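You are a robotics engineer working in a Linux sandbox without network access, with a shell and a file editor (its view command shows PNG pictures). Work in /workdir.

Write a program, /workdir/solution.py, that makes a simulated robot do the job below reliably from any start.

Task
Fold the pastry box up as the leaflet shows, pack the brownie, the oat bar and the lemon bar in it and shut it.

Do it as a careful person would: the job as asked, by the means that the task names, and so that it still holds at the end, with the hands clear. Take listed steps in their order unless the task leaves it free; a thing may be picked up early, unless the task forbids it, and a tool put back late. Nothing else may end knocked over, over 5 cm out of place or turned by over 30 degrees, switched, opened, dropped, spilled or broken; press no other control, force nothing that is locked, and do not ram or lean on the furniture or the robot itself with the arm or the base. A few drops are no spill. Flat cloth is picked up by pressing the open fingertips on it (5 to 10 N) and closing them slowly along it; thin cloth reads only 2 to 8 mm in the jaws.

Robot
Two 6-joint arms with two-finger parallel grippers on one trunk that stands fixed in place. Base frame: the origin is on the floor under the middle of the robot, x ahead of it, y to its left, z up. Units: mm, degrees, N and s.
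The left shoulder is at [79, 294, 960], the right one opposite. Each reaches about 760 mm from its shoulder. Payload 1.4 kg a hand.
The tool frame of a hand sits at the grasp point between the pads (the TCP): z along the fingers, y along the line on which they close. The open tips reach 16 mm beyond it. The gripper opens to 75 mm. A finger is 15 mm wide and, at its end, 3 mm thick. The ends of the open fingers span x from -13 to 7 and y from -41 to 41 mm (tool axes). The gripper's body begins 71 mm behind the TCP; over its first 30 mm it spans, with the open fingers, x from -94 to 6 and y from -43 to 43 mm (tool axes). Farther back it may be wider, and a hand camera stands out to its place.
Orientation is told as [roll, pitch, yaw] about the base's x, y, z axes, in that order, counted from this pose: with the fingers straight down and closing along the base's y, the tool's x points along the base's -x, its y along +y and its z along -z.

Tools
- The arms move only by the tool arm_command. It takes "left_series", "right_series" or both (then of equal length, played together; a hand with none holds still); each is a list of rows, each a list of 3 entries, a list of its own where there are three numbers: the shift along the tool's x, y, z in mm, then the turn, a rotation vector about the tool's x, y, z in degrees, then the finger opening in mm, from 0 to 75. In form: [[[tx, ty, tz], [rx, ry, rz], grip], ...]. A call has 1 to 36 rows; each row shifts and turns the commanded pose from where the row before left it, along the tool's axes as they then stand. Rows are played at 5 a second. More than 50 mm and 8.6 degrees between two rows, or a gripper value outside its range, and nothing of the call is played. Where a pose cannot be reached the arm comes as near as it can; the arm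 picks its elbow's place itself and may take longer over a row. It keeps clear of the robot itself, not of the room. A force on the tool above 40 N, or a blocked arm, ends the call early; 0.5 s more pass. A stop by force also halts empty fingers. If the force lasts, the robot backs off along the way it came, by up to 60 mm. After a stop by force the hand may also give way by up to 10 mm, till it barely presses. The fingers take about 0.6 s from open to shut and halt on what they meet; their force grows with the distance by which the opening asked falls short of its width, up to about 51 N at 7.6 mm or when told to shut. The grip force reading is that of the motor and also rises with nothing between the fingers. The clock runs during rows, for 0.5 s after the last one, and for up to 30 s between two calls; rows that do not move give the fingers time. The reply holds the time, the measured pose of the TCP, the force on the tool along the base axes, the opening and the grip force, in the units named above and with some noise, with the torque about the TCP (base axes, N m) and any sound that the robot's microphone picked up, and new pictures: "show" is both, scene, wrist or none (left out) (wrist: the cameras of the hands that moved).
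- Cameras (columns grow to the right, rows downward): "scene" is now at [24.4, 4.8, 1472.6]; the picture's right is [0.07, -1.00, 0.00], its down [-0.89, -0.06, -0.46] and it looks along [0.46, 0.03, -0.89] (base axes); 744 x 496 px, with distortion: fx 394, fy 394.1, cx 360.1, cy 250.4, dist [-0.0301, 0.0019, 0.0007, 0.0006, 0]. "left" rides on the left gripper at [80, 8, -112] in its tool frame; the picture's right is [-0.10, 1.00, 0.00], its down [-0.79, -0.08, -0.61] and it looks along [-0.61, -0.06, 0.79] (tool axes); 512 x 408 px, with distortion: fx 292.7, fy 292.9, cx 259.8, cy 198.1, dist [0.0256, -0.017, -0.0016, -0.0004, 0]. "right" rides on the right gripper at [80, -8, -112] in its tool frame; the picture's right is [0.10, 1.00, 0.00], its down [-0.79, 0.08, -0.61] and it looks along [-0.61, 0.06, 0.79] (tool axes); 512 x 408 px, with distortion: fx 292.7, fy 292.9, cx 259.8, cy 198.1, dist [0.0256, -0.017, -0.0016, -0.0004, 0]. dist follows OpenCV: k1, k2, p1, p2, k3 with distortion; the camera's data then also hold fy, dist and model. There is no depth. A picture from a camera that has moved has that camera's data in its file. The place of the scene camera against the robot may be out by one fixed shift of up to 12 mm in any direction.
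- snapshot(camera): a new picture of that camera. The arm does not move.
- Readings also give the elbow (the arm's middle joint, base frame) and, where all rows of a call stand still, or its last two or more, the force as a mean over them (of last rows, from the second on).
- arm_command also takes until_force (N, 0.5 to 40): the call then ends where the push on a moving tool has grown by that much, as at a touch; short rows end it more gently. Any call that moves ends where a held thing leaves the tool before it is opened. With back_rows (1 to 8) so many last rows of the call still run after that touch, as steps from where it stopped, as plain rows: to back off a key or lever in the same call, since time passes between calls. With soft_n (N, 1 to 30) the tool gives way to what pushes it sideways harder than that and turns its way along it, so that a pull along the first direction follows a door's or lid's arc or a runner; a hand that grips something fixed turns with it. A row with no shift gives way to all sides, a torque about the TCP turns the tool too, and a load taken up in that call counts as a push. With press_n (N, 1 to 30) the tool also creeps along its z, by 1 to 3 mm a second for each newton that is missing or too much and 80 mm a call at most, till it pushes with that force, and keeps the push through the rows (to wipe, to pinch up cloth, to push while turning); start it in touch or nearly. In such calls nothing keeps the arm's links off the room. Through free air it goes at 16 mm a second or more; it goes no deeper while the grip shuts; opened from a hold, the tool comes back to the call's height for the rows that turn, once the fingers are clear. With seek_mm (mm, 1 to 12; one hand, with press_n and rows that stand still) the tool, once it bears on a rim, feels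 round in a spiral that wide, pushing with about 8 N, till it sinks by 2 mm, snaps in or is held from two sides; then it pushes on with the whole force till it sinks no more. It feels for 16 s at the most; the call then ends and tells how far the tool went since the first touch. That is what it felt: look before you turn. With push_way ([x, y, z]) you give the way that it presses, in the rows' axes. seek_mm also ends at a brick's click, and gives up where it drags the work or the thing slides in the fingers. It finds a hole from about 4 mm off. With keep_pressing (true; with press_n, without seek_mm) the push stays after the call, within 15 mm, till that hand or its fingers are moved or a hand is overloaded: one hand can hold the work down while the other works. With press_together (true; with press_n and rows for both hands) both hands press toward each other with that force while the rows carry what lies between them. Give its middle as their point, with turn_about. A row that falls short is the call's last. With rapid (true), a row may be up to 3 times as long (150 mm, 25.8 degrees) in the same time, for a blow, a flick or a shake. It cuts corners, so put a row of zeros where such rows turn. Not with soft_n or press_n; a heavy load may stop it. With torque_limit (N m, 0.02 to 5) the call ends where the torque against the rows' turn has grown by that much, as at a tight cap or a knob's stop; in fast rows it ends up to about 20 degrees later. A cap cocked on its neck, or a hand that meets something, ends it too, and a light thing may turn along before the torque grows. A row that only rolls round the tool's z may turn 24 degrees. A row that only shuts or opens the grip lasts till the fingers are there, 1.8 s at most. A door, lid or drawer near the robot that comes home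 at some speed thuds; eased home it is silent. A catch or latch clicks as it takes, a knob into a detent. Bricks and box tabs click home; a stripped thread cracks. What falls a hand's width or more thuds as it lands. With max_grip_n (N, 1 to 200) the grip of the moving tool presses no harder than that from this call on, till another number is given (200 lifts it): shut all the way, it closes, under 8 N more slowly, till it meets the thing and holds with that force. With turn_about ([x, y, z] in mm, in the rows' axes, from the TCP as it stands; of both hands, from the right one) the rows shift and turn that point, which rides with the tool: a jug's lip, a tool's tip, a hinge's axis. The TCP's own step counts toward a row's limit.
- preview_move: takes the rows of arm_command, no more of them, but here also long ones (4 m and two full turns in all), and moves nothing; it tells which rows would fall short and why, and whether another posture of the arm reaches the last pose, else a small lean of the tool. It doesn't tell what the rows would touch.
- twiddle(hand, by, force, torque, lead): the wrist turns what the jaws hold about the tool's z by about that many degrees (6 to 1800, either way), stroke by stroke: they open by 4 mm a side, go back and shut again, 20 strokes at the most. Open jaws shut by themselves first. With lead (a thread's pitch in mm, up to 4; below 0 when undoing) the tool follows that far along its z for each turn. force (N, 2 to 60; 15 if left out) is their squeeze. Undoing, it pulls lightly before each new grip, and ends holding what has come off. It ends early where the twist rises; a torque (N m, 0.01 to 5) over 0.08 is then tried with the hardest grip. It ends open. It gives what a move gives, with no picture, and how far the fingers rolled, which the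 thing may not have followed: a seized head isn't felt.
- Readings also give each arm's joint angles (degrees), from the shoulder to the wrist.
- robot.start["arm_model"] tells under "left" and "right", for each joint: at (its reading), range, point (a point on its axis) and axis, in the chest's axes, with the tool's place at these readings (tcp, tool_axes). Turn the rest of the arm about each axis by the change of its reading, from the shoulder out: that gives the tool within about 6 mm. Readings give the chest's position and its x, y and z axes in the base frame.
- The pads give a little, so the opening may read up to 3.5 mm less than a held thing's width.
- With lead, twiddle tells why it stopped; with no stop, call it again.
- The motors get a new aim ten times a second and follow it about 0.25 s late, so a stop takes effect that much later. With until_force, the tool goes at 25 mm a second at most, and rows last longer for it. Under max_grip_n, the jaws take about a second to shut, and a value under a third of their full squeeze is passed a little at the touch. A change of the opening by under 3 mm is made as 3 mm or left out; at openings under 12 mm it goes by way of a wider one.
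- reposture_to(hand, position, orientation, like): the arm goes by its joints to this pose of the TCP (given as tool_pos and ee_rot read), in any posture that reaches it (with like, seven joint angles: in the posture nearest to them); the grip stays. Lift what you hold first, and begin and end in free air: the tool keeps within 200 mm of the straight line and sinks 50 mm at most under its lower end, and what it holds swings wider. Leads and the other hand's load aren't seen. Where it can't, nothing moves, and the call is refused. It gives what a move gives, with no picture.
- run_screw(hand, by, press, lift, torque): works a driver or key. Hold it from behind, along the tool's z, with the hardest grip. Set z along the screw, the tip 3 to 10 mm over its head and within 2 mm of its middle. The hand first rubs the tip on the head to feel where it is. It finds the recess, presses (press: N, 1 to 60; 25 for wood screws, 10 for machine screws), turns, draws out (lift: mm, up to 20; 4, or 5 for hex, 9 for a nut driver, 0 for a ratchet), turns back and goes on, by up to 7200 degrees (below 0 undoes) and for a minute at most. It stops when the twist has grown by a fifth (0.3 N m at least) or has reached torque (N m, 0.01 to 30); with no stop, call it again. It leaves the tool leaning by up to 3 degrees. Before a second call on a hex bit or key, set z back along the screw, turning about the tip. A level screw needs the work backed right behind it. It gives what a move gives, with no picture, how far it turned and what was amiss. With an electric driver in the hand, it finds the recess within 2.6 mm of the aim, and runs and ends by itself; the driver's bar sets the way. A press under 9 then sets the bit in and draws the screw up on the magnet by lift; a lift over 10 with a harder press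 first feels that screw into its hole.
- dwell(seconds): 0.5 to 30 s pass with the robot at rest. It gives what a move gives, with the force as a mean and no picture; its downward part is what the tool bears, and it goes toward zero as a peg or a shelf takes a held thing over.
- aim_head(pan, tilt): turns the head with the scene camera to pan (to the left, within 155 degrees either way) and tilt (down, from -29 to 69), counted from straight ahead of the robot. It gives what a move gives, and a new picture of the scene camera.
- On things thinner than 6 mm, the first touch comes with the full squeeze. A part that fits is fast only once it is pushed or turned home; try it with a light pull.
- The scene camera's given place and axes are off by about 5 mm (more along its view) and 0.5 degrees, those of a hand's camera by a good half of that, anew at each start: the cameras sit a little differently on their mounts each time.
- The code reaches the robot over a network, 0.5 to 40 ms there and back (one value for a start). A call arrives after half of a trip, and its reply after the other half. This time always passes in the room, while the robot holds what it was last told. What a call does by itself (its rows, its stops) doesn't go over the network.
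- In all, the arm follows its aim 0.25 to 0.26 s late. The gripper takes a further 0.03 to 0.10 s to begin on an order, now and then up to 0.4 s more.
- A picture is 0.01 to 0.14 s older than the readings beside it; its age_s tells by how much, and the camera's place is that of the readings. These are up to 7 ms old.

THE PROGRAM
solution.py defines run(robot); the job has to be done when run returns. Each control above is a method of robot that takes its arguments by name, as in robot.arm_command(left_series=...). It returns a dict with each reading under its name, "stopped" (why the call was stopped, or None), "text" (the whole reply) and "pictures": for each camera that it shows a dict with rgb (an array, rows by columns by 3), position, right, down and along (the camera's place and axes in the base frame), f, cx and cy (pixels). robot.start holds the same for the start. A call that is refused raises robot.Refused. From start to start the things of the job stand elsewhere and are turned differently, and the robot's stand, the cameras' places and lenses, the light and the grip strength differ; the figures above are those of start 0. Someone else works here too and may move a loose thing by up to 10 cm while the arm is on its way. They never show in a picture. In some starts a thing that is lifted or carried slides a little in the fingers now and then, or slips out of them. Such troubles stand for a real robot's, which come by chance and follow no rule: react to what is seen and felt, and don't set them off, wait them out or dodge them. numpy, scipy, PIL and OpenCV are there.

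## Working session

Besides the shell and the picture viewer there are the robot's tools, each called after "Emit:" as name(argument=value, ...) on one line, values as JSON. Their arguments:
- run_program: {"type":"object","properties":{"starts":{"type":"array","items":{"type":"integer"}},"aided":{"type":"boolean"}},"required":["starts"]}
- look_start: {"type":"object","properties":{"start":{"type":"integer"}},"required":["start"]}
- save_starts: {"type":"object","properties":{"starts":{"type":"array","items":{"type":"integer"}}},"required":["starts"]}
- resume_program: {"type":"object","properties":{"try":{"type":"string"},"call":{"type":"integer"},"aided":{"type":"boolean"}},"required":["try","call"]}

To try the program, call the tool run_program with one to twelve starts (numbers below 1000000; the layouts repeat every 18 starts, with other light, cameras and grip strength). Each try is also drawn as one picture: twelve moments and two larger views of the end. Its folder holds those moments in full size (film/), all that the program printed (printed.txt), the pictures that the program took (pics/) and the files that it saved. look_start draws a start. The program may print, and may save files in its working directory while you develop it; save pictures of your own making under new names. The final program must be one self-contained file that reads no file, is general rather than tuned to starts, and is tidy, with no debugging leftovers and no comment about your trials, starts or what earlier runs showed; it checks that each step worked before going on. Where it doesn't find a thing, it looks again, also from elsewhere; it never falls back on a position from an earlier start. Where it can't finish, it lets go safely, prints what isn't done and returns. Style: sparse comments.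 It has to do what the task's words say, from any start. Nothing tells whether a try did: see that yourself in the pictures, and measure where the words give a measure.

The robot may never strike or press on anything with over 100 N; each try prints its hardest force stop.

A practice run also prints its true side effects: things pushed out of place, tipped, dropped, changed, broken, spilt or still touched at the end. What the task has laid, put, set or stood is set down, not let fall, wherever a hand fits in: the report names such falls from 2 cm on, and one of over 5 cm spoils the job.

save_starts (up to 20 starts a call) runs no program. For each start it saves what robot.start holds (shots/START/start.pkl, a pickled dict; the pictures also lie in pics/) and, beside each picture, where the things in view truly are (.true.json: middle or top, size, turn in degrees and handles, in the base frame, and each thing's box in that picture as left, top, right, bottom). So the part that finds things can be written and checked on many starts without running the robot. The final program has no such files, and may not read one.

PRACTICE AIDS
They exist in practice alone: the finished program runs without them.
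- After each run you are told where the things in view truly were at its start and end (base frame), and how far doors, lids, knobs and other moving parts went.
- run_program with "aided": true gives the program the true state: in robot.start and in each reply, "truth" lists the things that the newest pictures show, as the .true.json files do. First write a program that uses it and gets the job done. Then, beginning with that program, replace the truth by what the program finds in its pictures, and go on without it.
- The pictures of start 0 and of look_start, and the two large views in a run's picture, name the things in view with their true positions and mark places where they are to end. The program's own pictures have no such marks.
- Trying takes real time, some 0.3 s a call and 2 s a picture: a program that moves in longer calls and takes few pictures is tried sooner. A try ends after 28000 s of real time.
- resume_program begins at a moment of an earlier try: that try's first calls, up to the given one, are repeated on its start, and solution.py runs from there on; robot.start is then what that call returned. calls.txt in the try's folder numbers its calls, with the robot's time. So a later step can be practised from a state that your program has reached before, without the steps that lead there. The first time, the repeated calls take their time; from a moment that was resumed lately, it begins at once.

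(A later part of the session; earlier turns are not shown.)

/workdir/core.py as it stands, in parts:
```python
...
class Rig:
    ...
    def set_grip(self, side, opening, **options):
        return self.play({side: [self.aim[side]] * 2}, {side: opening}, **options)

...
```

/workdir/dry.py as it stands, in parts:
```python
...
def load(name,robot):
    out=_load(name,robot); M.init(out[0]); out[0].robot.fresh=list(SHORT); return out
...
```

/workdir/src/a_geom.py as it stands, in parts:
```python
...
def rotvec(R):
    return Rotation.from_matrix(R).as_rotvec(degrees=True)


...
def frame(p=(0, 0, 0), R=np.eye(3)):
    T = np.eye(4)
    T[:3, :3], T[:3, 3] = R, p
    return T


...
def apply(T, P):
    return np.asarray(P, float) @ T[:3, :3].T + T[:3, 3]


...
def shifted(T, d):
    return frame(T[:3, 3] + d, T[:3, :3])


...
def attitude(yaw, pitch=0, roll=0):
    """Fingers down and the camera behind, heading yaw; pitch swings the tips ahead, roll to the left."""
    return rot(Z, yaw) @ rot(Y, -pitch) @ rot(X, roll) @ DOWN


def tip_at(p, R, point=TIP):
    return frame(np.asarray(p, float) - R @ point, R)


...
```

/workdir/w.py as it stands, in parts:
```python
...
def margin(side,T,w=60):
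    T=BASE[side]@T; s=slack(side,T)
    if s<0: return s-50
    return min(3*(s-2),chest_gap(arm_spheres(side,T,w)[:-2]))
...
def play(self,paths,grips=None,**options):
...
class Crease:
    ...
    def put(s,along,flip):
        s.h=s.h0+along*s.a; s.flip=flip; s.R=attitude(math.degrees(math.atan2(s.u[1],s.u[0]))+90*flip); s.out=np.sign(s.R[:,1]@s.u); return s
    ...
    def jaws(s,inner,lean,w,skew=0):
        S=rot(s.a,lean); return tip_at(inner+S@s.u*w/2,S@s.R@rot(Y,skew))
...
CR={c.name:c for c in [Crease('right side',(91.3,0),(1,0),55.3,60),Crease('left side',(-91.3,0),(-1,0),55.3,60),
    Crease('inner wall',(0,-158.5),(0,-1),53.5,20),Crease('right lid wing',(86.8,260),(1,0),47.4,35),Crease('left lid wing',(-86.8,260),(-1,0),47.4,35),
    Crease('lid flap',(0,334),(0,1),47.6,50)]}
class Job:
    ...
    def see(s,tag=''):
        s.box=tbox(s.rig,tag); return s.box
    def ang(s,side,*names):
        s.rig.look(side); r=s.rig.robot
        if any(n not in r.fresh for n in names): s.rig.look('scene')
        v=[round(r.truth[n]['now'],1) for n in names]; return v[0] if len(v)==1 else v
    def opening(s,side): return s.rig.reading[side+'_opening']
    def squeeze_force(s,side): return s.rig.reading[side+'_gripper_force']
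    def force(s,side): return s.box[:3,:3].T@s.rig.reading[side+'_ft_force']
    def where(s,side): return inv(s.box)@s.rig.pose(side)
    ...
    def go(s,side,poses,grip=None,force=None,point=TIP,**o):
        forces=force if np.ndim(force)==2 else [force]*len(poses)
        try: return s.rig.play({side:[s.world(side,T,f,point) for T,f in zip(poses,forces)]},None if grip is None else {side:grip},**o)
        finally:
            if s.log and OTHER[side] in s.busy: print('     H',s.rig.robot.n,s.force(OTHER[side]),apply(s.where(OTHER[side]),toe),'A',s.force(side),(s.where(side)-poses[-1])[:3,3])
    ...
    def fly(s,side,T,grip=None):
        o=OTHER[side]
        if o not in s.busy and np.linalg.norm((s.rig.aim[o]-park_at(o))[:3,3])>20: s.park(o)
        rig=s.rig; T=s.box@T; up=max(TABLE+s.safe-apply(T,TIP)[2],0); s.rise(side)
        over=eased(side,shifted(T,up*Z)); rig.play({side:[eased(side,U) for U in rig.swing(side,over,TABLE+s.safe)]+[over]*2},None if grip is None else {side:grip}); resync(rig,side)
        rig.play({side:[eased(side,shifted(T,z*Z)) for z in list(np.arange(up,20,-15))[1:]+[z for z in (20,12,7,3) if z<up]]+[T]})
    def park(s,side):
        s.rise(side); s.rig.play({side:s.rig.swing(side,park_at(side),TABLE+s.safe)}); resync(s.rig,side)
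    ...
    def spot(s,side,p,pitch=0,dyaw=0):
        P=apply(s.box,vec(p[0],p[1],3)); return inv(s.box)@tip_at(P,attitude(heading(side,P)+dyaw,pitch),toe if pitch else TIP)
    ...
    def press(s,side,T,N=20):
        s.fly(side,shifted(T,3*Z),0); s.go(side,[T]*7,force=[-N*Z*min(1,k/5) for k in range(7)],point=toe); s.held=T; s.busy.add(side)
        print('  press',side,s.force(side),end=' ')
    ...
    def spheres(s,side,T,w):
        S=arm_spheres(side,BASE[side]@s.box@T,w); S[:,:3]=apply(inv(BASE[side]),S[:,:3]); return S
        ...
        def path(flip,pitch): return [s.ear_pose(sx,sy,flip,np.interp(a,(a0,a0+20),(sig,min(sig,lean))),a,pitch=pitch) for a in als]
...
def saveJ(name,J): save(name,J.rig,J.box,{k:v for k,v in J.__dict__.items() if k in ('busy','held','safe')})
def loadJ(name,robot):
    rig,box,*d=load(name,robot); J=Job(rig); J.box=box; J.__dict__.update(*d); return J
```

Emit:
resume_program(try="049_start15", call=330, aided=true)

```text
start 15: the program crashed; ended at 677 s after 16 calls; force stops 1, the hardest at 50 N; side effects: bake box is still touched; bake box inner is still touched; picture: runs/054_start15/film.png
truly, at the start (base frame, mm): pastry box middle [379.0, -87.0, 741.0], turned 9.0 degrees; brownie middle [605.0, -350.0, 752.0], turned 143.0 degrees; pastry box inside top [378.0, -85.0, 743.0], turned 9.0 degrees; oat bar middle [507.0, -350.0, 751.0], turned 73.0 degrees; lemon bar middle [574.0, -503.0, 750.0], turned -17.0 degrees; pastry box left back ear middle [242.0, 17.0, 741.0], turned to 0.0 degrees (shut 90.0, open 0.0); pastry box back wall middle [360.0, 36.0, 741.0], turned to -0.0 degrees (shut 90.0, open 0.0); pastry box left side middle [261.0, -104.0, 741.0], turned to -0.0 degrees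 (shut 90.0, open 0.0); pastry box left lid wing middle [234.0, 141.0, 741.0], turned to 0.0 degrees (shut 90.0, open 0.0); pastry box lid middle [342.0, 154.0, 741.0], turned to 0.0 degrees (shut 90.0, open 0.0); pastry box right back ear middle [478.0, 53.0, 741.0], turned to 0.0 degrees (shut 90.0, open 0.0); pastry box inner wall middle [406.0, -270.0, 741.0], turned to -0.0 degrees (shut 90.0, open 0.0); pastry box left front ear middle [279.0, -226.0, 741.0], turned to -0.0 degrees (shut 90.0, open 0.0); pastry box right side middle [496.0, -69.0, 741.0], turned to 0.0 degrees (shut 90.0, open 0.0); pastry box wall top middle [402.0, -240.0, 741.0], turned to -0.0 degrees (shut 90.0, open 0.0); pastry box front wall middle [397.0, -209.0, 741.0], turned to -0.0 degrees (shut 90.0, open 0.0)
truly, at the end (base frame, mm): pastry box middle [402.0, -48.0, 741.0], turned 7.0 degrees; brownie middle [605.0, -350.0, 752.0], turned 143.0 degrees; pastry box inside top [401.0, -46.0, 743.0], turned 7.0 degrees; oat bar middle [507.0, -350.0, 751.0], turned 73.0 degrees; pastry box inner wall middle [415.0, -160.0, 825.0], turned to 35.3 degrees (shut 90.0, open 0.0); pastry box wall top middle [416.0, -166.0, 796.0], turned to 2.4 degrees (shut 90.0, open 0.0); pastry box back wall middle [387.0, 75.0, 742.0], turned to 0.0 degrees (shut 90.0, open 0.0); pastry box right back ear middle [456.0, 56.0, 773.0], turned to 82.9 degrees (shut 90.0, open 0.0); pastry box left back ear middle [324.0, 40.0, 773.0], turned to 82.7 degrees (shut 90.0, open 0.0); pastry box front wall middle [415.0, -155.0, 767.0], turned to 67.5 degrees (shut 90.0, open 0.0); pastry box left front ear middle [347.0, -151.0, 773.0], turned to 84.8 degrees (shut 90.0, open 0.0); pastry box right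 front ear middle [480.0, -135.0, 773.0], turned to 84.7 degrees (shut 90.0, open 0.0); pastry box right side middle [497.0, -37.0, 769.0], turned to 81.1 degrees (shut 90.0, open 0.0); pastry box left side middle [307.0, -60.0, 769.0], turned to 81.5 degrees (shut 90.0, open 0.0); pastry box lid middle [372.0, 193.0, 742.0], turned to -0.0 degrees (shut 90.0, open 0.0); pastry box right lid wing middle [480.0, 210.0, 742.0], turned to 1.1 degrees (shut 90.0, open 0.0)
truly, parts that move: pastry box left back ear turns from 90 (shut) to 0 (open) degrees: 0 at the start, 0 to 82.8 on the way, 82.7 at the end; pastry box back wall turns from 90 (shut) to 0 (open) degrees: -0 at the start, -0 to 3.7 on the way, 0 at the end; pastry box left side turns from 90 (shut) to 0 (open) degrees: -0 at the start, -0 to 82.7 on the way, 81.5 at the end; pastry box left lid wing turns from 90 (shut) to 0 (open) degrees: 0 at the start, 0 to 1.2 on the way, 1.2 at the end; pastry box lid turns from 90 (shut) to 0 (open) degrees: 0 at the start, 0 to 0 on the way, -0 at the end; pastry box right back ear turns from 90 (shut) to 0 (open) degrees: 0 at the start, 0 to 83.2 on the way, 82.9 at the end; pastry box inner wall turns from 90 (shut) to 0 (open) degrees: -0 at the start, -0 to 85.7 on the way, 35.3 at the end; pastry box left front ear turns from 90 (shut) to 0 (open) degrees: -0 at the start, -0 to 88.5 on the way, 84.8 at the end
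[331] : (402 -54 742 y7 t0) Ls=83 LFe=83 RFe=82 LBe=83 IW=35 Lw=1 Rw=1 flap=1
  pair (0, 1) right 34 ((0, 60), 30, 0, 46, 95, 10)
  press left [-2.3  2.8 27. ]      H 337 [-2.6  3.  26.9] [-5.  63.8 -1.3] A [ 0.1 -0.1 13.8] [-1.1 -0.6 -1.4]
  squeeze inner wall 60.1 o 24.1      H 340 [-3.1  3.7 26.6] [-4.8 63.7 -1.3] A [ 2.  -1.7 12. ] [-3.9 -0.3  5.8]
[-0.1, 4.2, 85.7] 2.0
     H 342 [-3.3  3.9 26.1] [-4.9 63.7 -1.3] A [ 0.1 -0.4 -1.7] [-2.3 -0.6 -2.9]
     H 343 [-3.1  2.9 25.5] [-4.8 63.7 -1.3] A [-0.8 -0.9 -2.5] [-2.3 -0.1 -3.8]
     H 344 [-1.8  3.4 26.3] [-5.  63.7 -1.1] A [-0.4 -4.3 -3.8] [-1.4 -0.8 -3.4]
90: [84.5, -2.5, 5.9] err [-1.4 -0.8 -3.4]
  [346] stopped stopped in row 2 (left hand): the force on the tool passed its limit at 50 N (the readings are from after the stop); the commanded pose is now the measured one
     H 346 [0.9 0.4 6. ] [ 0.9 57.8  3.6] A [ 2.4 -0.7  0.8] [-1.1 -4.9 36.7]
Traceback (most recent call last):
  File "solution.py", line 5, in run
    J.log=True; J.front()
                ~~~~~~~^^
  File "/workdir/w.py", line 263, in front
    s.go(side,[deep(90,0,r) for r in (41,41,41,30,20,10,4,1.5,1.5)],7,force=2*Y); s.go(side,[deep(90,0)]*4,0,force=2*Y)
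    ~~~~^^^^^^^^^^^^^^^^^^^^^^^^^^^^^^^^^^^^^^^^^^^^^^^^^^^^^^^^^^^^^^^^^^^^^^^^
  File "/workdir/w.py", line 102, in go
    try: return s.rig.play({side:[s.world(side,T,f,point) for T,f in zip(poses,forces)]},None if grip is None else {side:grip},**o)
                ~~~~~~~~~~^^^^^^^^^^^^^^^^^^^^^^^^^^^^^^^^^^^^^^^^^^^^^^^^^^^^^^^^^^^^^^^^^^^^^^^^^^^^^^^^^^^^^^^^^^^^^^^^^^^^^^^^^
  File "/workdir/w.py", line 61, in play
    raise Failed(why)
core.Failed: stopped in row 2 (left hand): the force on the tool passed its limit at 50 N (the readings are from after the stop); the commanded pose is now the measured one
```

```bash
cd /workdir && head -34 runs/054_start15/printed.txt
```

```text
[331] : (402 -54 742 y7 t0) Ls=83 LFe=83 RFe=82 LBe=83 IW=35 Lw=1 Rw=1 flap=1
  pair (0, 1) right 34 ((0, 60), 30, 0, 46, 95, 10)
  press left [-2.3  2.8 27. ]      H 337 [-2.6  3.  26.9] [-5.  63.8 -1.3] A [ 0.1 -0.1 13.8] [-1.1 -0.6 -1.4]
  squeeze inner wall 60.1 o 24.1      H 340 [-3.1  3.7 26.6] [-4.8 63.7 -1.3] A [ 2.  -1.7 12. ] [-3.9 -0.3  5.8]
[-0.1, 4.2, 85.7] 2.0
     H 342 [-3.3  3.9 26.1] [-4.9 63.7 -1.3] A [ 0.1 -0.4 -1.7] [-2.3 -0.6 -2.9]
     H 343 [-3.1  2.9 25.5] [-4.8 63.7 -1.3] A [-0.8 -0.9 -2.5] [-2.3 -0.1 -3.8]
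     H 344 [-1.8  3.4 26.3] [-5.  63.7 -1.1] A [-0.4 -4.3 -3.8] [-1.4 -0.8 -3.4]
90: [84.5, -2.5, 5.9] err [-1.4 -0.8 -3.4]
  [346] stopped stopped in row 2 (left hand): the force on the tool passed its limit at 50 N (the readings are from after the stop); the commanded pose is now the measured one
     H 346 [0.9 0.4 6. ] [ 0.9 57.8  3.6] A [ 2.4 -0.7  0.8] [-1.1 -4.9 36.7]
Traceback (most recent call last):
  File "solution.py", line 5, in run
    J.log=True; J.front()
                ~~~~~~~^^
  File "/workdir/w.py", line 263, in front
    s.go(side,[deep(90,0,r) for r in (41,41,41,30,20,10,4,1.5,1.5)],7,force=2*Y); s.go(side,[deep(90,0)]*4,0,force=2*Y)
    ~~~~^^^^^^^^^^^^^^^^^^^^^^^^^^^^^^^^^^^^^^^^^^^^^^^^^^^^^^^^^^^^^^^^^^^^^^^^
  File "/workdir/w.py", line 102, in go
    try: return s.rig.play({side:[s.world(side,T,f,point) for T,f in zip(poses,forces)]},None if grip is None else {side:grip},**o)
                ~~~~~~~~~~^^^^^^^^^^^^^^^^^^^^^^^^^^^^^^^^^^^^^^^^^^^^^^^^^^^^^^^^^^^^^^^^^^^^^^^^^^^^^^^^^^^^^^^^^^^^^^^^^^^^^^^^^
  File "/workdir/w.py", line 61, in play
    raise Failed(why)
core.Failed: stopped in row 2 (left hand): the force on the tool passed its limit at 50 N (the readings are from after the stop); the commanded pose is now the measured one
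```

```bash
cd /workdir
cat > solution.py <<'E'
import sys; sys.path.insert(0,'/workdir')
from w import *
def run(robot):
    J=loadJ('tray',robot); c=CR['inner wall'].put(0,1); side='right'; N=('front wall','wall top','inner wall')
    J.press('left',J.spot('left',(0,60),30,0),14); J.safe=120
    def P(yo,zo,yi,zi):
        w=math.hypot(yi-yo,zi-zo); return c.jaws(vec(0,yi,zi),-math.degrees(math.atan2(zi-zo,yi-yo)),w),w
    K=[(-146,40,-85,82),(-122,40,-61,82),(-99,46,-39,88),(-98,46,-56,60),(-98,42,-56,54),(-98,40,-57,49),(-98,36,-58,44),(-98,32,-60,38),(-98,25,-63,28),(-98,18,-70,18),(-98,14,-80,14),(-98,12,-86,12)]
    J.fly(side,*P(*K[0]))
    for a,b in zip(K,K[1:]):
        R=[P(*k) for k in np.linspace(a,b,7)[1:]]; J.go(side,[r[0] for r in R]+[R[-1][0]]*3,[r[1] for r in R],force=vec(0,1.5,-1.5))
        print(b,J.ang(side,*N,'left side','left front ear'),(J.where(side)-R[-1][0])[:3,3],'o',J.opening(side),'g',J.squeeze_force(side),J.force(side))
    saveJ('closed2',J)
E
python3 dry.py | tail -2
```

```text
(-98, 12, -86, 12) [51.5, 30.6, 69.9, 83.4, 83.8] [ 0.6  4.  -0.8] o 12.0 g 10 [0. 0. 0.]
(save) closed2
```

Emit:
resume_program(try="051_start15", call=387, aided=true)

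```text
start 15: the program ran to its end; ended at 768 s after 32 calls; force stops 0; side effects: bake box is still touched; bake box front is still touched; bake box inner is still touched; picture: runs/055_start15/film.png
truly, at the start (base frame, mm): pastry box middle [379.0, -87.0, 741.0], turned 9.0 degrees; brownie middle [605.0, -350.0, 752.0], turned 143.0 degrees; pastry box inside top [378.0, -85.0, 743.0], turned 9.0 degrees; oat bar middle [507.0, -350.0, 751.0], turned 73.0 degrees; lemon bar middle [574.0, -503.0, 750.0], turned -17.0 degrees; pastry box left back ear middle [242.0, 17.0, 741.0], turned to 0.0 degrees (shut 90.0, open 0.0); pastry box back wall middle [360.0, 36.0, 741.0], turned to -0.0 degrees (shut 90.0, open 0.0); pastry box left side middle [261.0, -104.0, 741.0], turned to -0.0 degrees (shut 90.0, open 0.0); pastry box left lid wing middle [234.0, 141.0, 741.0], turned to 0.0 degrees (shut 90.0, open 0.0); pastry box lid middle [342.0, 154.0, 741.0], turned to 0.0 degrees (shut 90.0, open 0.0); pastry box right back ear middle [478.0, 53.0, 741.0], turned to 0.0 degrees (shut 90.0, open 0.0); pastry box inner wall middle [406.0, -270.0, 741.0], turned to -0.0 degrees (shut 90.0, open 0.0); pastry box left front ear middle [279.0, -226.0, 741.0], turned to -0.0 degrees (shut 90.0, open 0.0); pastry box right side middle [496.0, -69.0, 741.0], turned to 0.0 degrees (shut 90.0, open 0.0); pastry box wall top middle [402.0, -240.0, 741.0], turned to -0.0 degrees (shut 90.0, open 0.0); pastry box front wall middle [397.0, -209.0, 741.0], turned to -0.0 degrees (shut 90.0, open 0.0)
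truly, at the end (base frame, mm): pastry box middle [404.0, -59.0, 741.0], turned 6.0 degrees; brownie middle [605.0, -350.0, 752.0], turned 143.0 degrees; pastry box inside top [404.0, -57.0, 743.0], turned 6.0 degrees; oat bar middle [507.0, -350.0, 751.0], turned 73.0 degrees; pastry box front wall middle [414.0, -155.0, 769.0], turned to 90.4 degrees (shut 90.0, open 0.0); pastry box inner wall middle [414.0, -148.0, 773.0], turned to 120.5 degrees (shut 90.0, open 0.0); pastry box wall top middle [414.0, -152.0, 798.0], turned to 56.2 degrees (shut 90.0, open 0.0); pastry box left front ear middle [351.0, -158.0, 770.0], turned to 90.0 degrees (shut 90.0, open 0.0); pastry box back wall middle [391.0, 65.0, 741.0], turned to 0.0 degrees (shut 90.0, open 0.0); pastry box right back ear middle [457.0, 44.0, 770.0], turned to 83.0 degrees (shut 90.0, open 0.0); pastry box left back ear middle [331.0, 31.0, 770.0], turned to 82.8 degrees (shut 90.0, open 0.0); pastry box right side middle [496.0, -49.0, 769.0], turned to 87.7 degrees (shut 90.0, open 0.0); pastry box left side middle [312.0, -69.0, 769.0], turned to 87.7 degrees (shut 90.0, open 0.0); pastry box lid middle [379.0, 183.0, 741.0], turned to -0.0 degrees (shut 90.0, open 0.0); pastry box left lid wing middle [270.0, 175.0, 742.0], turned to 1.2 degrees (shut 90.0, open 0.0); pastry box lid flap middle [367.0, 297.0, 742.0], turned to 0.7 degrees (shut 90.0, open 0.0)
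truly, parts that move: pastry box left back ear turns from 90 (shut) to 0 (open) degrees: 0 at the start, 0 to 82.8 on the way, 82.8 at the end; pastry box back wall turns from 90 (shut) to 0 (open) degrees: -0 at the start, -0 to -0 on the way, 0 at the end; pastry box left side turns from 90 (shut) to 0 (open) degrees: -0 at the start, -0 to 87.8 on the way, 87.7 at the end; pastry box left lid wing turns from 90 (shut) to 0 (open) degrees: 0 at the start, 0 to 1.2 on the way, 1.2 at the end; pastry box lid turns from 90 (shut) to 0 (open) degrees: 0 at the start, 0 to 0 on the way, -0 at the end; pastry box right back ear turns from 90 (shut) to 0 (open) degrees: 0 at the start, 0 to 83.1 on the way, 83 at the end; pastry box inner wall turns from 90 (shut) to 0 (open) degrees: -0 at the start, -0 to 121 on the way, 120.5 at the end; pastry box left front ear turns from 90 (shut) to 0 (open) degrees: -0 at the start, -0 to 90.2 on the way, 90 at the end
  press left [-1.4  2.  20.1] (-122, 40, -61, 82) [57.1, 30.6, 69.9, 83.4, 83.8] [-0.9  0.5 -1.1] o 73.8 g 0.7 [ 0.9 -0.8 -0.1]
(-99, 46, -39, 88) [81.8, 30.6, 69.9, 82.2, 88.0] [-0.7 -2.7 -3.7] o 74.0 g 1.1 [-1.6 -1.5 -1.4]
(-98, 46, -56, 60) [87.4, 30.5, 70.8, 82.2, 89.1] [-0.7 -1.  -0.7] o 44.7 g 1.0 [-1.3 -2.3 -1.3]
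(-98, 42, -56, 54) [87.8, 31.9, 75.1, 82.2, 89.2] [-0.8 -0.3  0.1] o 44.7 g 0.2 [-2.3 -1.9  2. ]
(-98, 40, -57, 49) [88.4, 33.6, 80.7, 82.2, 90.2] [-0.7 -0.5  0.4] o 41.8 g 0.6 [-2.4 -1.2  1.2]
(-98, 36, -58, 44) [88.4, 32.6, 89.6, 82.9, 89.6] [-0.8 -0.8  0.7] o 39.1 g 2.8 [ 2.2 -1.3  2.8]
(-98, 32, -60, 38) [88.7, 33.9, 94.0, 83.6, 89.8] [-1.  -0.   1.2] o 38.4 g 1.4 [ 0.1 -2.1  3.6]
  [407] stopped stopped in row 8 (right hand): the held thing left the tool; the commanded pose is now the measured one
(-98, 25, -63, 28) [89.0, 36.4, 104.0, 84.8, 89.7] [-1.1 -0.3  2.6] o 33.3 g 2.5 [-1.1 -3.   6.4]
  [410] stopped stopped in row 9 (right hand): the held thing left the tool; the commanded pose is now the measured one
(-98, 18, -70, 18) [89.7, 45.1, 111.8, 86.6, 90.0] [-1.3 -1.   1.6] o 26.2 g 2.7 [ 2.5 -1.   4.5]
  [413] stopped stopped in row 9 (right hand): the held thing left the tool; the commanded pose is now the measured one
(-98, 14, -80, 14) [90.0, 49.8, 118.6, 87.4, 89.6] [-1.4 -0.1 -0.2] o 18.0 g 3.3 [ 3.2 -1.4  3.1]
  [416] stopped stopped in row 1 (right hand): the held thing left the tool; the commanded pose is now the measured one
  [417] stopped stopped in row 8 (right hand): the held thing left the tool; the commanded pose is now the measured one
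(-98, 12, -86, 12) [90.4, 56.2, 120.5, 87.7, 90.0] [-0.7 -1.5 -0.3] o 11.2 g 5.3 [-3.8 -3.3  2.5]
CHECKPOINT closed2 call 419
```

```bash
cd /workdir
cat > solution.py <<'E'
import sys; sys.path.insert(0,'/workdir')
from w import *
def run(robot):
    J=loadJ('closed2',robot); c=CR['inner wall'].put(0,1); side='right'; N=('front wall','wall top','inner wall')
    J.box=J.box@frame((0,-1.5,0))
    def rep(t): print(t,J.ang(side,*N,'left side'),'o',J.opening(side),'g',J.squeeze_force(side),J.force('left'),apply(J.where('left'),TIP))
    G=lambda x,p: tip_at((x,-92.5,14),attitude(0,p))
    J.go(side,[G(-35*k/14,35*k/14) for k in range(15)],15); J.go(side,[G(-35,35)]*4,11.5); rep('moved')
    S=J.spheres(side,G(-35,35),12); best=[]
    for x in (40,55,70):
        for pitch in (0,15,30):
            for yaw in (-90,-60,-30,0,-120):
                T=tip_at((x,-91.5,61),attitude(yaw,pitch),toe if pitch else TIP); m=margin('left',J.box@T,0)
                if m>3: best.append((min(gap(J.spheres('left',T,0),S),50)-pitch/10+min(m,10),x,pitch,yaw,T))
    best.sort(key=lambda b:-b[0]); print(best[0][:4]); T=best[0][4]
    J.go('left',[J.held,shifted(J.held,3*Z)]); J.busy={'right'}; J.safe=110; J.fly('left',shifted(T,6*Z),0); rep('over')
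    for F in (5,12,19,25,30):
        try: J.go('left',[T]*10,force=-F*Z)
        except Failed as e: print(e); break
        rep(F)
    J.rig.robot.dwell(seconds=6); rep('dwell')
    J.go(side,[G(-35,35)]*6,7); rep('tight')
    J.go('left',[T,T,shifted(T,10*Z)]); rep('off'); J.park('left'); J.rig.set_grip(side,30); rep('open')
E
python3 dry.py | head -3
```

```text
moved [90.4, 56.2, 120.5, 87.7] o 11.5 g 10 [0. 0. 0.] [-14.6  77.5 -11.4]
(15.510669511783114, 55, 30, -60)
   GAP 11
```

```bash
cd /workdir && python3 - <<'E'
import sys; sys.path.insert(0,'/workdir')
from w import *
n,rig,rest=pickle.load(open('ck/closed2.pkl','rb')); J=Job(rig); J.box=rest[0]
out=[]
for ax,ap in ((-35,35),(-50,35),(-50,45),(-60,25),(-60,45),(30,0),(30,-15),(25,-25),(10,-30)):
    G=tip_at((ax,-92.5,14),attitude(0,ap)); m0=margin('right',J.box@G,12)
    if m0<0: continue
    S=J.spheres('right',G,12); best=[]
    for x in (-75,-55,55,75):
        for pitch in (0,15,30,45,55):
            for yaw in range(-150,60,15):
              for roll in (0,-20,20):
                T=tip_at((x,-91.5,61),attitude(yaw,pitch,roll),toe if pitch else TIP); m=margin('left',J.box@T,0)
                if m>3: best.append((round(min(gap(J.spheres('left',T,0),S),45)-pitch/10-abs(roll)/10,1),x,pitch,yaw,roll))
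    print(ax,ap,round(m0),sorted(best)[-3:])
E
```

```text
-35 35 35 [(39.5, 75, 55, -90, 0), (40.4, 75, 45, -90, 0), (40.5, 75, 45, -105, 0)]
-50 35 20 [(40.5, 55, 45, -105, 0), (40.5, 75, 45, -105, 0), (40.5, 75, 45, -90, 0)]
-50 45 14 [(40.5, 75, 45, -75, 0), (40.5, 75, 45, -60, 0), (41.9, 55, 30, -75, 0)]
-60 25 24 [(39.5, 75, 55, -90, 0), (40.5, 75, 45, -105, 0), (40.5, 75, 45, -90, 0)]
-60 45 5 [(40.9, 55, 30, -45, 0), (42.0, 55, 30, -75, 0), (42.0, 55, 30, -60, 0)]
30 0 110 [(-1.0, -75, 55, -90, 20), (0.9, -75, 55, -75, 20), (2.3, -75, 55, -60, 20)]
30 -15 25 [(26.7, -75, 55, -45, 0), (33.6, -75, 55, -90, 20), (37.5, -75, 55, -75, 20)]
```

```bash
cd /workdir && python3 - <<'E'
s=open('solution.py').read()
s=s.replace("G(-35*k/14,35*k/14)","G(-50*k/14,35*k/14)").replace("G(-35,35)","G(-50,35)")
a=s.index("    S=J.spheres("); b=s.index("    J.go('left',[J.held")
s=s[:a]+"    T=tip_at((60,-91.5,61),attitude(-90,45),toe)\n"+s[b:]
s=s.replace("force=-F*Z)","force=-F*Z,point=toe)").replace("apply(J.where('left'),TIP)","apply(J.where('left'),toe)")
open('solution.py','w').write(s)
E
python3 dry.py | head -8
```

```text
moved [90.4, 56.2, 120.5, 87.7] o 11.5 g 10 [0. 0. 0.] [-18.   81.1 -13.7]
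over [90.4, 56.2, 120.5, 87.7] o 11.5 g 10 [0. 0. 0.] [ 60.  -91.5  67. ]
5 [90.4, 56.2, 120.5, 87.7] o 11.5 g 10 [0. 0. 0.] [ 55.1 -82.5  48.9]
12 [90.4, 56.2, 120.5, 87.7] o 11.5 g 10 [0. 0. 0.] [ 47.8 -69.4  32.8]
19 [90.4, 56.2, 120.5, 87.7] o 11.5 g 10 [0. 0. 0.] [ 40.1 -55.7  17.8]
25 [90.4, 56.2, 120.5, 87.7] o 11.5 g 10 [0. 0. 0.] [ 33.1 -43.6   5.7]
30 [90.4, 56.2, 120.5, 87.7] o 11.5 g 10 [0. 0. 0.] [ 27.  -33.3  -3.8]
dwell [90.4, 56.2, 120.5, 87.7] o 11.5 g 10 [0. 0. 0.] [ 27.  -33.3  -3.8]
```

Emit:
resume_program(try="055_start15", call=419, aided=true)

```text
start 15: the program ran to its end; ended at 814 s after 30 calls; force stops 0; side effects: bake box front is still touched; bake box inner is still touched; picture: runs/056_start15/film.png
truly, at the start (base frame, mm): pastry box middle [379.0, -87.0, 741.0], turned 9.0 degrees; brownie middle [605.0, -350.0, 752.0], turned 143.0 degrees; pastry box inside top [378.0, -85.0, 743.0], turned 9.0 degrees; oat bar middle [507.0, -350.0, 751.0], turned 73.0 degrees; lemon bar middle [574.0, -503.0, 750.0], turned -17.0 degrees; pastry box left back ear middle [242.0, 17.0, 741.0], turned to 0.0 degrees (shut 90.0, open 0.0); pastry box back wall middle [360.0, 36.0, 741.0], turned to -0.0 degrees (shut 90.0, open 0.0); pastry box left side middle [261.0, -104.0, 741.0], turned to -0.0 degrees (shut 90.0, open 0.0); pastry box left lid wing middle [234.0, 141.0, 741.0], turned to 0.0 degrees (shut 90.0, open 0.0); pastry box lid middle [342.0, 154.0, 741.0], turned to 0.0 degrees (shut 90.0, open 0.0); pastry box right back ear middle [478.0, 53.0, 741.0], turned to 0.0 degrees (shut 90.0, open 0.0); pastry box inner wall middle [406.0, -270.0, 741.0], turned to -0.0 degrees (shut 90.0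, open 0.0); pastry box left front ear middle [279.0, -226.0, 741.0], turned to -0.0 degrees (shut 90.0, open 0.0); pastry box right side middle [496.0, -69.0, 741.0], turned to 0.0 degrees (shut 90.0, open 0.0); pastry box wall top middle [402.0, -240.0, 741.0], turned to -0.0 degrees (shut 90.0, open 0.0); pastry box front wall middle [397.0, -209.0, 741.0], turned to -0.0 degrees (shut 90.0, open 0.0)
truly, at the end (base frame, mm): pastry box middle [393.0, -66.0, 741.0], turned 6.0 degrees; brownie middle [605.0, -350.0, 752.0], turned 143.0 degrees; pastry box inside top [393.0, -65.0, 743.0], turned 6.0 degrees; oat bar middle [507.0, -350.0, 751.0], turned 73.0 degrees; lemon bar middle [574.0, -503.0, 750.0], turned -17.0 degrees; pastry box left front ear middle [340.0, -166.0, 770.0], turned to 89.5 degrees (shut 90.0, open 0.0); pastry box inner wall middle [402.0, -148.0, 776.0], turned to 108.9 degrees (shut 90.0, open 0.0); pastry box front wall middle [403.0, -163.0, 769.0], turned to 88.9 degrees (shut 90.0, open 0.0); pastry box wall top middle [403.0, -161.0, 799.0], turned to 48.3 degrees (shut 90.0, open 0.0); pastry box left side middle [301.0, -76.0, 769.0], turned to 87.8 degrees (shut 90.0, open 0.0); pastry box right front ear middle [466.0, -153.0, 770.0], turned to 89.5 degrees (shut 90.0, open 0.0); pastry box right side middle [485.0, -57.0, 769.0], turned to 87.8 degrees (shut 90.0, open 0.0); pastry box left back ear middle [320.0, 24.0, 770.0], turned to 82.7 degrees (shut 90.0, open 0.0); pastry box right back ear middle [447.0, 37.0, 770.0], turned to 82.4 degrees (shut 90.0, open 0.0); pastry box back wall middle [381.0, 57.0, 741.0], turned to -0.0 degrees (shut 90.0, open 0.0); pastry box lid flap middle [357.0, 289.0, 742.0], turned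 to 0.7 degrees (shut 90.0, open 0.0)
truly, parts that move: pastry box left back ear turns from 90 (shut) to 0 (open) degrees: 0 at the start, 0 to 82.8 on the way, 82.7 at the end; pastry box back wall turns from 90 (shut) to 0 (open) degrees: -0 at the start, -0.1 to 0.2 on the way, -0 at the end; pastry box left side turns from 90 (shut) to 0 (open) degrees: -0 at the start, -0 to 87.9 on the way, 87.8 at the end; pastry box left lid wing turns from 90 (shut) to 0 (open) degrees: 0 at the start, 0 to 1.2 on the way, 1.1 at the end; pastry box lid turns from 90 (shut) to 0 (open) degrees: 0 at the start, 0 to 0 on the way, 0 at the end; pastry box right back ear turns from 90 (shut) to 0 (open) degrees: 0 at the start, 0 to 83.1 on the way, 82.4 at the end; pastry box inner wall turns from 90 (shut) to 0 (open) degrees: -0 at the start, -0 to 122.6 on the way, 108.9 at the end; pastry box left front ear turns from 90 (shut) to 0 (open) degrees: -0 at the start, -0 to 90.2 on the way, 89.5 at the end
  [421] stopped stopped in row 2 (right hand): the held thing left the tool; the commanded pose is now the measured one
moved [90.5, 55.7, 121.8, 87.7] o 9.9 g 9.1 [-0.9  0.9 16.7] [ 1.8 61.2  0.7]
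   RESYNC left [ 6.9 -3.6  2.3] [ 0.1  1.1 -0.8]
  [427] stopped stopped (right hand): the held thing left the tool; the commanded pose is now the measured one
over [90.5, 56.9, 121.2, 87.8] o 9.9 g 6.8 [-2.3  1.2 -0.9] [ 55.8 -87.5  62.7]
5 [90.1, 55.0, 117.6, 87.7] o 15.0 g 2.0 [-1.1  0.7  1.7] [ 51.4 -81.8  48.8]
12 [90.5, 58.1, 120.1, 87.8] o 9.9 g 4.9 [ 0.2 -0.8 -0.1] [ 42.3 -66.3  28. ]
19 [90.5, 58.3, 120.0, 87.9] o 9.9 g 4.4 [-2.7  1.7 -0.2] [ 35.2 -51.8  13.3]
25 [90.5, 58.4, 119.9, 87.9] o 9.9 g 4.0 [ 1.5 -0.7  2.9] [ 28.8 -42.    3.9]
30 [90.5, 58.5, 119.9, 87.9] o 9.9 g 3.7 [ 2.1 -1.1  9.3] [ 28.1 -41.    1.9]
dwell [90.4, 58.6, 119.8, 87.9] o 9.9 g 3.7 [ 2.1 -1.1  9.3] [ 28.1 -41.    1.9]
tight [90.5, 59.1, 120.4, 87.9] o 8.7 g 20.1 [-0.  -1.   9.4] [ 27.9 -41.1   1.9]
off [90.5, 59.4, 120.1, 87.9] o 8.7 g 20.2 [-2.6  2.6  1.4] [ 58.8 -87.6  64.9]
open [88.9, 48.3, 108.9, 87.8] o 29.8 g 0.3 [ 1.3 -0.1 -0.2] [-113.2  372.1  241.3]
```

```bash
cd /workdir && cat > solution.py <<'E'
import sys; sys.path.insert(0,'/workdir')
from w import *
def run(robot):
    J=loadJ('closed2',robot); c=CR['inner wall'].put(0,1); side='right'; N=('front wall','wall top','inner wall')
    J.box=J.box@frame((0,-1.5,0))
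    def rep(t): print(t,J.ang(side,*N,'left side'),'o',J.opening(side),'g',J.squeeze_force(side),J.force('left'),apply(J.where('left'),toe))
    G=lambda x,p,z=16: tip_at((x,-92.5,z),attitude(0,p))
    J.go(side,[G(-50*k/20,42*k/20) for k in range(21)],16); J.go(side,[G(-50,42)]*4,11.5); rep('moved')
    J.go('left',[J.held,shifted(J.held,3*Z)]); J.busy={'right'}; J.safe=110; J.park('left'); J.see(); print(apply(J.where(side),TIP))
    S=J.spheres(side,inv(J.box)@J.rig.aim[side],12); best=[]
    for x in (60,75):
        for pitch in (0,8,16,24):
            for yaw in range(-150,60,15):
                T=tip_at((x,-91.8,61),attitude(yaw,pitch),toe); m=margin('left',J.box@T,0)
                if m>3: best.append((min(gap(J.spheres('left',T,0),S),36)-pitch/5,x,pitch,yaw,T))
    best.sort(key=lambda b:-b[0]); print(best[0][:4]); T=best[0][4]
    J.fly('left',shifted(T,6*Z),0); rep('over'); e=(J.where('left')-shifted(T,6*Z))[:3,3]; T=shifted(T,-e*(1,1,0))
    last=0
    for F in (4,10,17,24,30):
        try: J.go('left',[T]*10,force=[-f*Z for f in np.linspace(last,F,10)],point=toe); last=F
        except Failed as e: print(e); break
        rep(F)
    J.rig.robot.dwell(seconds=6); rep('dwell')
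    J.rig.play({side:[J.rig.aim[side]]*6},{side:6}); rep('tight')
    J.go('left',[T,T,shifted(T,10*Z)]); rep('off'); J.park('left'); J.rig.set_grip(side,30); rep('open')
E
python3 dry.py | head -8
```

```text
moved [90.4, 56.2, 120.5, 87.7] o 11.5 g 10 [0. 0. 0.] [-18.   81.1 -13.7]
[-50.  -92.5  16. ]Traceback (most recent call last):
  File "/workdir/dry.py", line 27, in <module>
    runpy.run_path('solution.py')['run'](M)
    ~~~~~~~~~~~~~~~~~~~~~~~~~~~~~~~~~~~~^^^
  File "solution.py", line 16, in run
    best.sort(key=lambda b:-b[0]); print(best[0][:4]); T=best[0][4]
                                         ~~~~^^^
IndexError: list index out of range
```

```bash
cd /workdir && cat > solution.py <<'E'
import sys; sys.path.insert(0,'/workdir')
from w import *
def run(robot):
    J=loadJ('tray',robot); side='left'; o='right'; N=('front wall','wall top','inner wall')
    def rep(t): print(t,J.ang(side,*N,'left side'),'o',J.opening(side),'g',J.squeeze_force(side),J.force(o),apply(J.where(o),TIP))
    c=CR['inner wall'].put(0,1)
    def P(yo,zo,yi,zi,g=-30,x=-40):
        w=math.hypot(yi-yo,zi-zo); return c.jaws(vec(x,yi,zi+2.5),-math.degrees(math.atan2(zi-zo,yi-yo)),w,g),w
    K=[(-146,40,-85,82),(-122,40,-61,82),(-99,46,-39,88),(-98,46,-56,60),(-98,42,-56,54),(-98,40,-57,49),(-98,36,-58,44),(-98,32,-60,38),(-98,25,-63,28),(-98,18,-70,18),(-98,14,-80,14),(-98,12,-86,12)]
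    print([round(margin(side,J.box@P(*k)[0])) for k in K])
    for x in (-40,-50):
      for g in (-20,-30,-40): print(x,g,[round(margin(side,J.box@P(*k,g,x)[0])) for k in K])
E
python3 dry.py | head -8
```

```text
[-149, -149, -149, -149, -149, -149, -149, -149, 26, 35, 35, 35]
-40 -20 [-149, -149, -149, -149, -149, -149, -149, -149, -149, 23, 10, 0]
-40 -30 [-149, -149, -149, -149, -149, -149, -149, -149, 26, 35, 35, 35]
-40 -40 [-149, -149, -149, -149, -149, -55, 2, 24, 23, 23, 24, 24]
-50 -20 [-149, -149, -149, -149, -149, -149, -149, -149, -149, 34, 23, 15]
-50 -30 [-149, -149, -149, -149, -149, -149, -149, -60, 25, 25, 25, 25]
-50 -40 [-149, -149, -149, -149, -149, -51, 9, 14, 14, 13, 14, 14]
```

```bash
cd /workdir && cat > solution.py <<'E'
import sys; sys.path.insert(0,'/workdir')
from w import *
def run(robot):
    J=loadJ('closed2',robot); c=CR['inner wall'].put(0,1); side='right'; N=('front wall','wall top','inner wall')
    J.box=J.box@frame((0,-1.5,0))
    def rep(t): print(t,J.ang(side,*N,'left side'),'o',J.opening(side),'g',J.squeeze_force(side),J.force('left'),apply(J.where('left'),toe))
    G=lambda x,p,z=16: tip_at((x,-92.5,z),attitude(0,p))
    J.go(side,[G(-50*k/20,42*k/20) for k in range(21)],16); J.go(side,[G(-50,42)]*4,6); rep('moved')
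    J.go('left',[J.held,shifted(J.held,3*Z)]); J.busy={'right'}; J.safe=110; J.park('left')
    J.go(side,[shifted(G(-50,42),vec(-0.2,1,0)*d) for d in range(0,141,7)]); J.rig.set_grip(side,11.5); b=J.box@frame((-28,140,0)); J.box=b
    J.see(); print(apply(J.where(side),TIP),rotvec(J.where(side)[:3,:3]@G(0,42)[:3,:3].T)); saveJ('closed3',J)
    S=J.spheres(side,inv(J.box)@J.rig.aim[side],12); best=[]
    for x in (60,75):
        for pitch in (0,8,16,24):
            for yaw in range(-150,60,15):
                T=tip_at((x,-91.8,61),attitude(yaw,pitch),toe); m=margin('left',J.box@T,0)
                if m>3: best.append((min(gap(J.spheres('left',T,0),S),36)-pitch/5,x,pitch,yaw,T))
    best.sort(key=lambda b:-b[0]); print(best[0][:4]); T=best[0][4]
    J.fly('left',shifted(T,6*Z),0); rep('over'); e=(J.where('left')-shifted(T,6*Z))[:3,3]; T=shifted(T,-e*(1,1,0))
    last=0
    for F in (4,10,17,24,30):
        try: J.go('left',[T]*10,force=[-f*Z for f in np.linspace(last,F,10)],point=toe); last=F
        except Failed as e: print(e); break
        rep(F)
    J.rig.robot.dwell(seconds=6); rep('dwell')
    J.rig.play({side:[J.rig.aim[side]]*6},{side:6}); rep('tight')
    J.go('left',[T,T,shifted(T,10*Z)]); rep('off'); J.park('left'); J.rig.set_grip(side,30); rep('open')
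E
python3 dry.py | head -8
```

```text
moved [90.4, 56.2, 120.5, 87.7] o 6.0 g 10 [0. 0. 0.] [-18.   81.1 -13.7]
[-50.  -92.5  16. ] [-0.  0. -0.]
(save) closed3
(36.0, 60, 0, -105)
over [90.4, 56.2, 120.5, 87.7] o 11.5 g 10 [0. 0. 0.] [ 60.  -91.8  67. ]
4 [90.4, 56.2, 120.5, 87.7] o 11.5 g 10 [0. 0. 0.] [ 58.4 -92.6  56.8]
10 [90.4, 56.2, 120.5, 87.7] o 11.5 g 10 [0. 0. 0.] [ 55.9 -93.7  50.5]
17 [90.4, 56.2, 120.5, 87.7] o 11.5 g 10 [0. 0. 0.] [ 53.  -95.   43.2]
```

Emit:
resume_program(try="055_start15", call=419, aided=true)

```text
start 15: the program ran to its end; ended at 818 s after 33 calls; force stops 0; side effects: bake box front is still touched; bake box inner is still touched; picture: runs/057_start15/film.png
truly, at the start (base frame, mm): pastry box middle [379.0, -87.0, 741.0], turned 9.0 degrees; brownie middle [605.0, -350.0, 752.0], turned 143.0 degrees; pastry box inside top [378.0, -85.0, 743.0], turned 9.0 degrees; oat bar middle [507.0, -350.0, 751.0], turned 73.0 degrees; lemon bar middle [574.0, -503.0, 750.0], turned -17.0 degrees; pastry box left back ear middle [242.0, 17.0, 741.0], turned to 0.0 degrees (shut 90.0, open 0.0); pastry box back wall middle [360.0, 36.0, 741.0], turned to -0.0 degrees (shut 90.0, open 0.0); pastry box left side middle [261.0, -104.0, 741.0], turned to -0.0 degrees (shut 90.0, open 0.0); pastry box left lid wing middle [234.0, 141.0, 741.0], turned to 0.0 degrees (shut 90.0, open 0.0); pastry box lid middle [342.0, 154.0, 741.0], turned to 0.0 degrees (shut 90.0, open 0.0); pastry box right back ear middle [478.0, 53.0, 741.0], turned to 0.0 degrees (shut 90.0, open 0.0); pastry box inner wall middle [406.0, -270.0, 741.0], turned to -0.0 degrees (shut 90.0, open 0.0); pastry box left front ear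 middle [279.0, -226.0, 741.0], turned to -0.0 degrees (shut 90.0, open 0.0); pastry box right side middle [496.0, -69.0, 741.0], turned to 0.0 degrees (shut 90.0, open 0.0); pastry box wall top middle [402.0, -240.0, 741.0], turned to -0.0 degrees (shut 90.0, open 0.0); pastry box front wall middle [397.0, -209.0, 741.0], turned to -0.0 degrees (shut 90.0, open 0.0)
truly, at the end (base frame, mm): pastry box middle [366.0, 32.0, 742.0], turned 4.0 degrees; brownie middle [605.0, -350.0, 752.0], turned 143.0 degrees; pastry box inside top [366.0, 34.0, 743.0], turned 4.0 degrees; oat bar middle [507.0, -350.0, 751.0], turned 73.0 degrees; lemon bar middle [574.0, -503.0, 750.0], turned -17.0 degrees; pastry box left front ear middle [311.0, -66.0, 770.0], turned to 89.5 degrees (shut 90.0, open 0.0); pastry box inner wall middle [373.0, -49.0, 776.0], turned to 98.9 degrees (shut 90.0, open 0.0); pastry box front wall middle [374.0, -65.0, 769.0], turned to 88.3 degrees (shut 90.0, open 0.0); pastry box wall top middle [374.0, -63.0, 799.0], turned to 57.1 degrees (shut 90.0, open 0.0); pastry box left side middle [274.0, 25.0, 769.0], turned to 88.1 degrees (shut 90.0, open 0.0); pastry box right front ear middle [437.0, -56.0, 770.0], turned to 89.5 degrees (shut 90.0, open 0.0); pastry box right side middle [459.0, 39.0, 769.0], turned to 88.2 degrees (shut 90.0, open 0.0); pastry box left back ear middle [296.0, 124.0, 770.0], turned to 82.7 degrees (shut 90.0, open 0.0); pastry box right back ear middle [422.0, 133.0, 770.0], turned to 82.9 degrees (shut 90.0, open 0.0); pastry box back wall middle [357.0, 156.0, 741.0], turned to -0.0 degrees (shut 90.0, open 0.0); pastry box left lid wing middle [239.0, 270.0, 742.0], turned to 1.1 degrees (shut 90.0, open 0.0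)
truly, parts that move: pastry box left back ear turns from 90 (shut) to 0 (open) degrees: 0 at the start, 0 to 82.8 on the way, 82.7 at the end; pastry box back wall turns from 90 (shut) to 0 (open) degrees: -0 at the start, -0 to -0 on the way, -0 at the end; pastry box left side turns from 90 (shut) to 0 (open) degrees: -0 at the start, -0 to 88.5 on the way, 88.1 at the end; pastry box left lid wing turns from 90 (shut) to 0 (open) degrees: 0 at the start, 0 to 1.2 on the way, 1.1 at the end; pastry box lid turns from 90 (shut) to 0 (open) degrees: 0 at the start, 0 to 0 on the way, 0 at the end; pastry box right back ear turns from 90 (shut) to 0 (open) degrees: 0 at the start, 0 to 83 on the way, 82.9 at the end; pastry box inner wall turns from 90 (shut) to 0 (open) degrees: -0 at the start, -0 to 121.5 on the way, 98.9 at the end; pastry box left front ear turns from 90 (shut) to 0 (open) degrees: -0 at the start, -0 to 90 on the way, 89.5 at the end
moved [90.5, 57.8, 121.5, 87.7] o 8.3 g 36.0 [-0.5  0.7 18.7] [ 0.3 60.4  0.5]
[428] : (369 36 742 y4 t0) Ls=88 Rs=88 LFe=90 LBe=83 RBe=83 FW=90 WT=56 IW=119 Lw=1
[-34.9 -92.7  22.1] [ 0.3 -2.2  1.3]
CHECKPOINT closed3 call 428
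(36.0, 60, 0, 45)
   RESYNC left [0.2 2.3 4. ] [-1.1  0.2  0.3]
over [90.3, 56.3, 119.1, 87.8] o 11.7 g 1.8 [-2.9  1.7 -0.6] [ 60.1 -92.4  68. ]
4 [90.3, 56.4, 119.1, 87.8] o 11.7 g 2.1 [ 3.5 -2.2  4.1] [ 59.5 -90.   60.7]
10 [90.2, 58.5, 117.4, 87.9] o 11.6 g 1.7 [-2.4  3.3  9.7] [ 58.3 -90.3  58.2]
17 [90.2, 68.8, 108.0, 88.3] o 11.6 g 1.1 [-1.8  2.7 15. ] [ 58.2 -89.6  55.9]
24 [90.1, 69.3, 107.5, 88.3] o 11.6 g 1.3 [ 2.1  0.5 23.1] [ 56.7 -88.5  53.5]
30 [90.0, 69.5, 107.3, 88.3] o 11.6 g 1.6 [ 1.7  0.8 27.1] [ 56.4 -87.5  51. ]
dwell [89.8, 69.8, 107.1, 88.3] o 11.6 g 1.6 [ 1.7  0.8 27.1] [ 56.4 -87.5  51. ]
tight [90.0, 73.3, 106.9, 88.5] o 8.8 g 27.5 [ 0.3  1.2 26.9] [ 56.1 -87.6  51. ]
off [90.0, 73.3, 106.9, 88.5] o 8.8 g 26.8 [ 2.  -2.3  0.8] [ 59.3 -93.1  73.1]
open [88.3, 57.1, 98.9, 88.1] o 29.9 g 0.1 [ 1.2 -1.5  0.8] [-98.9 268.9 241.1]
```

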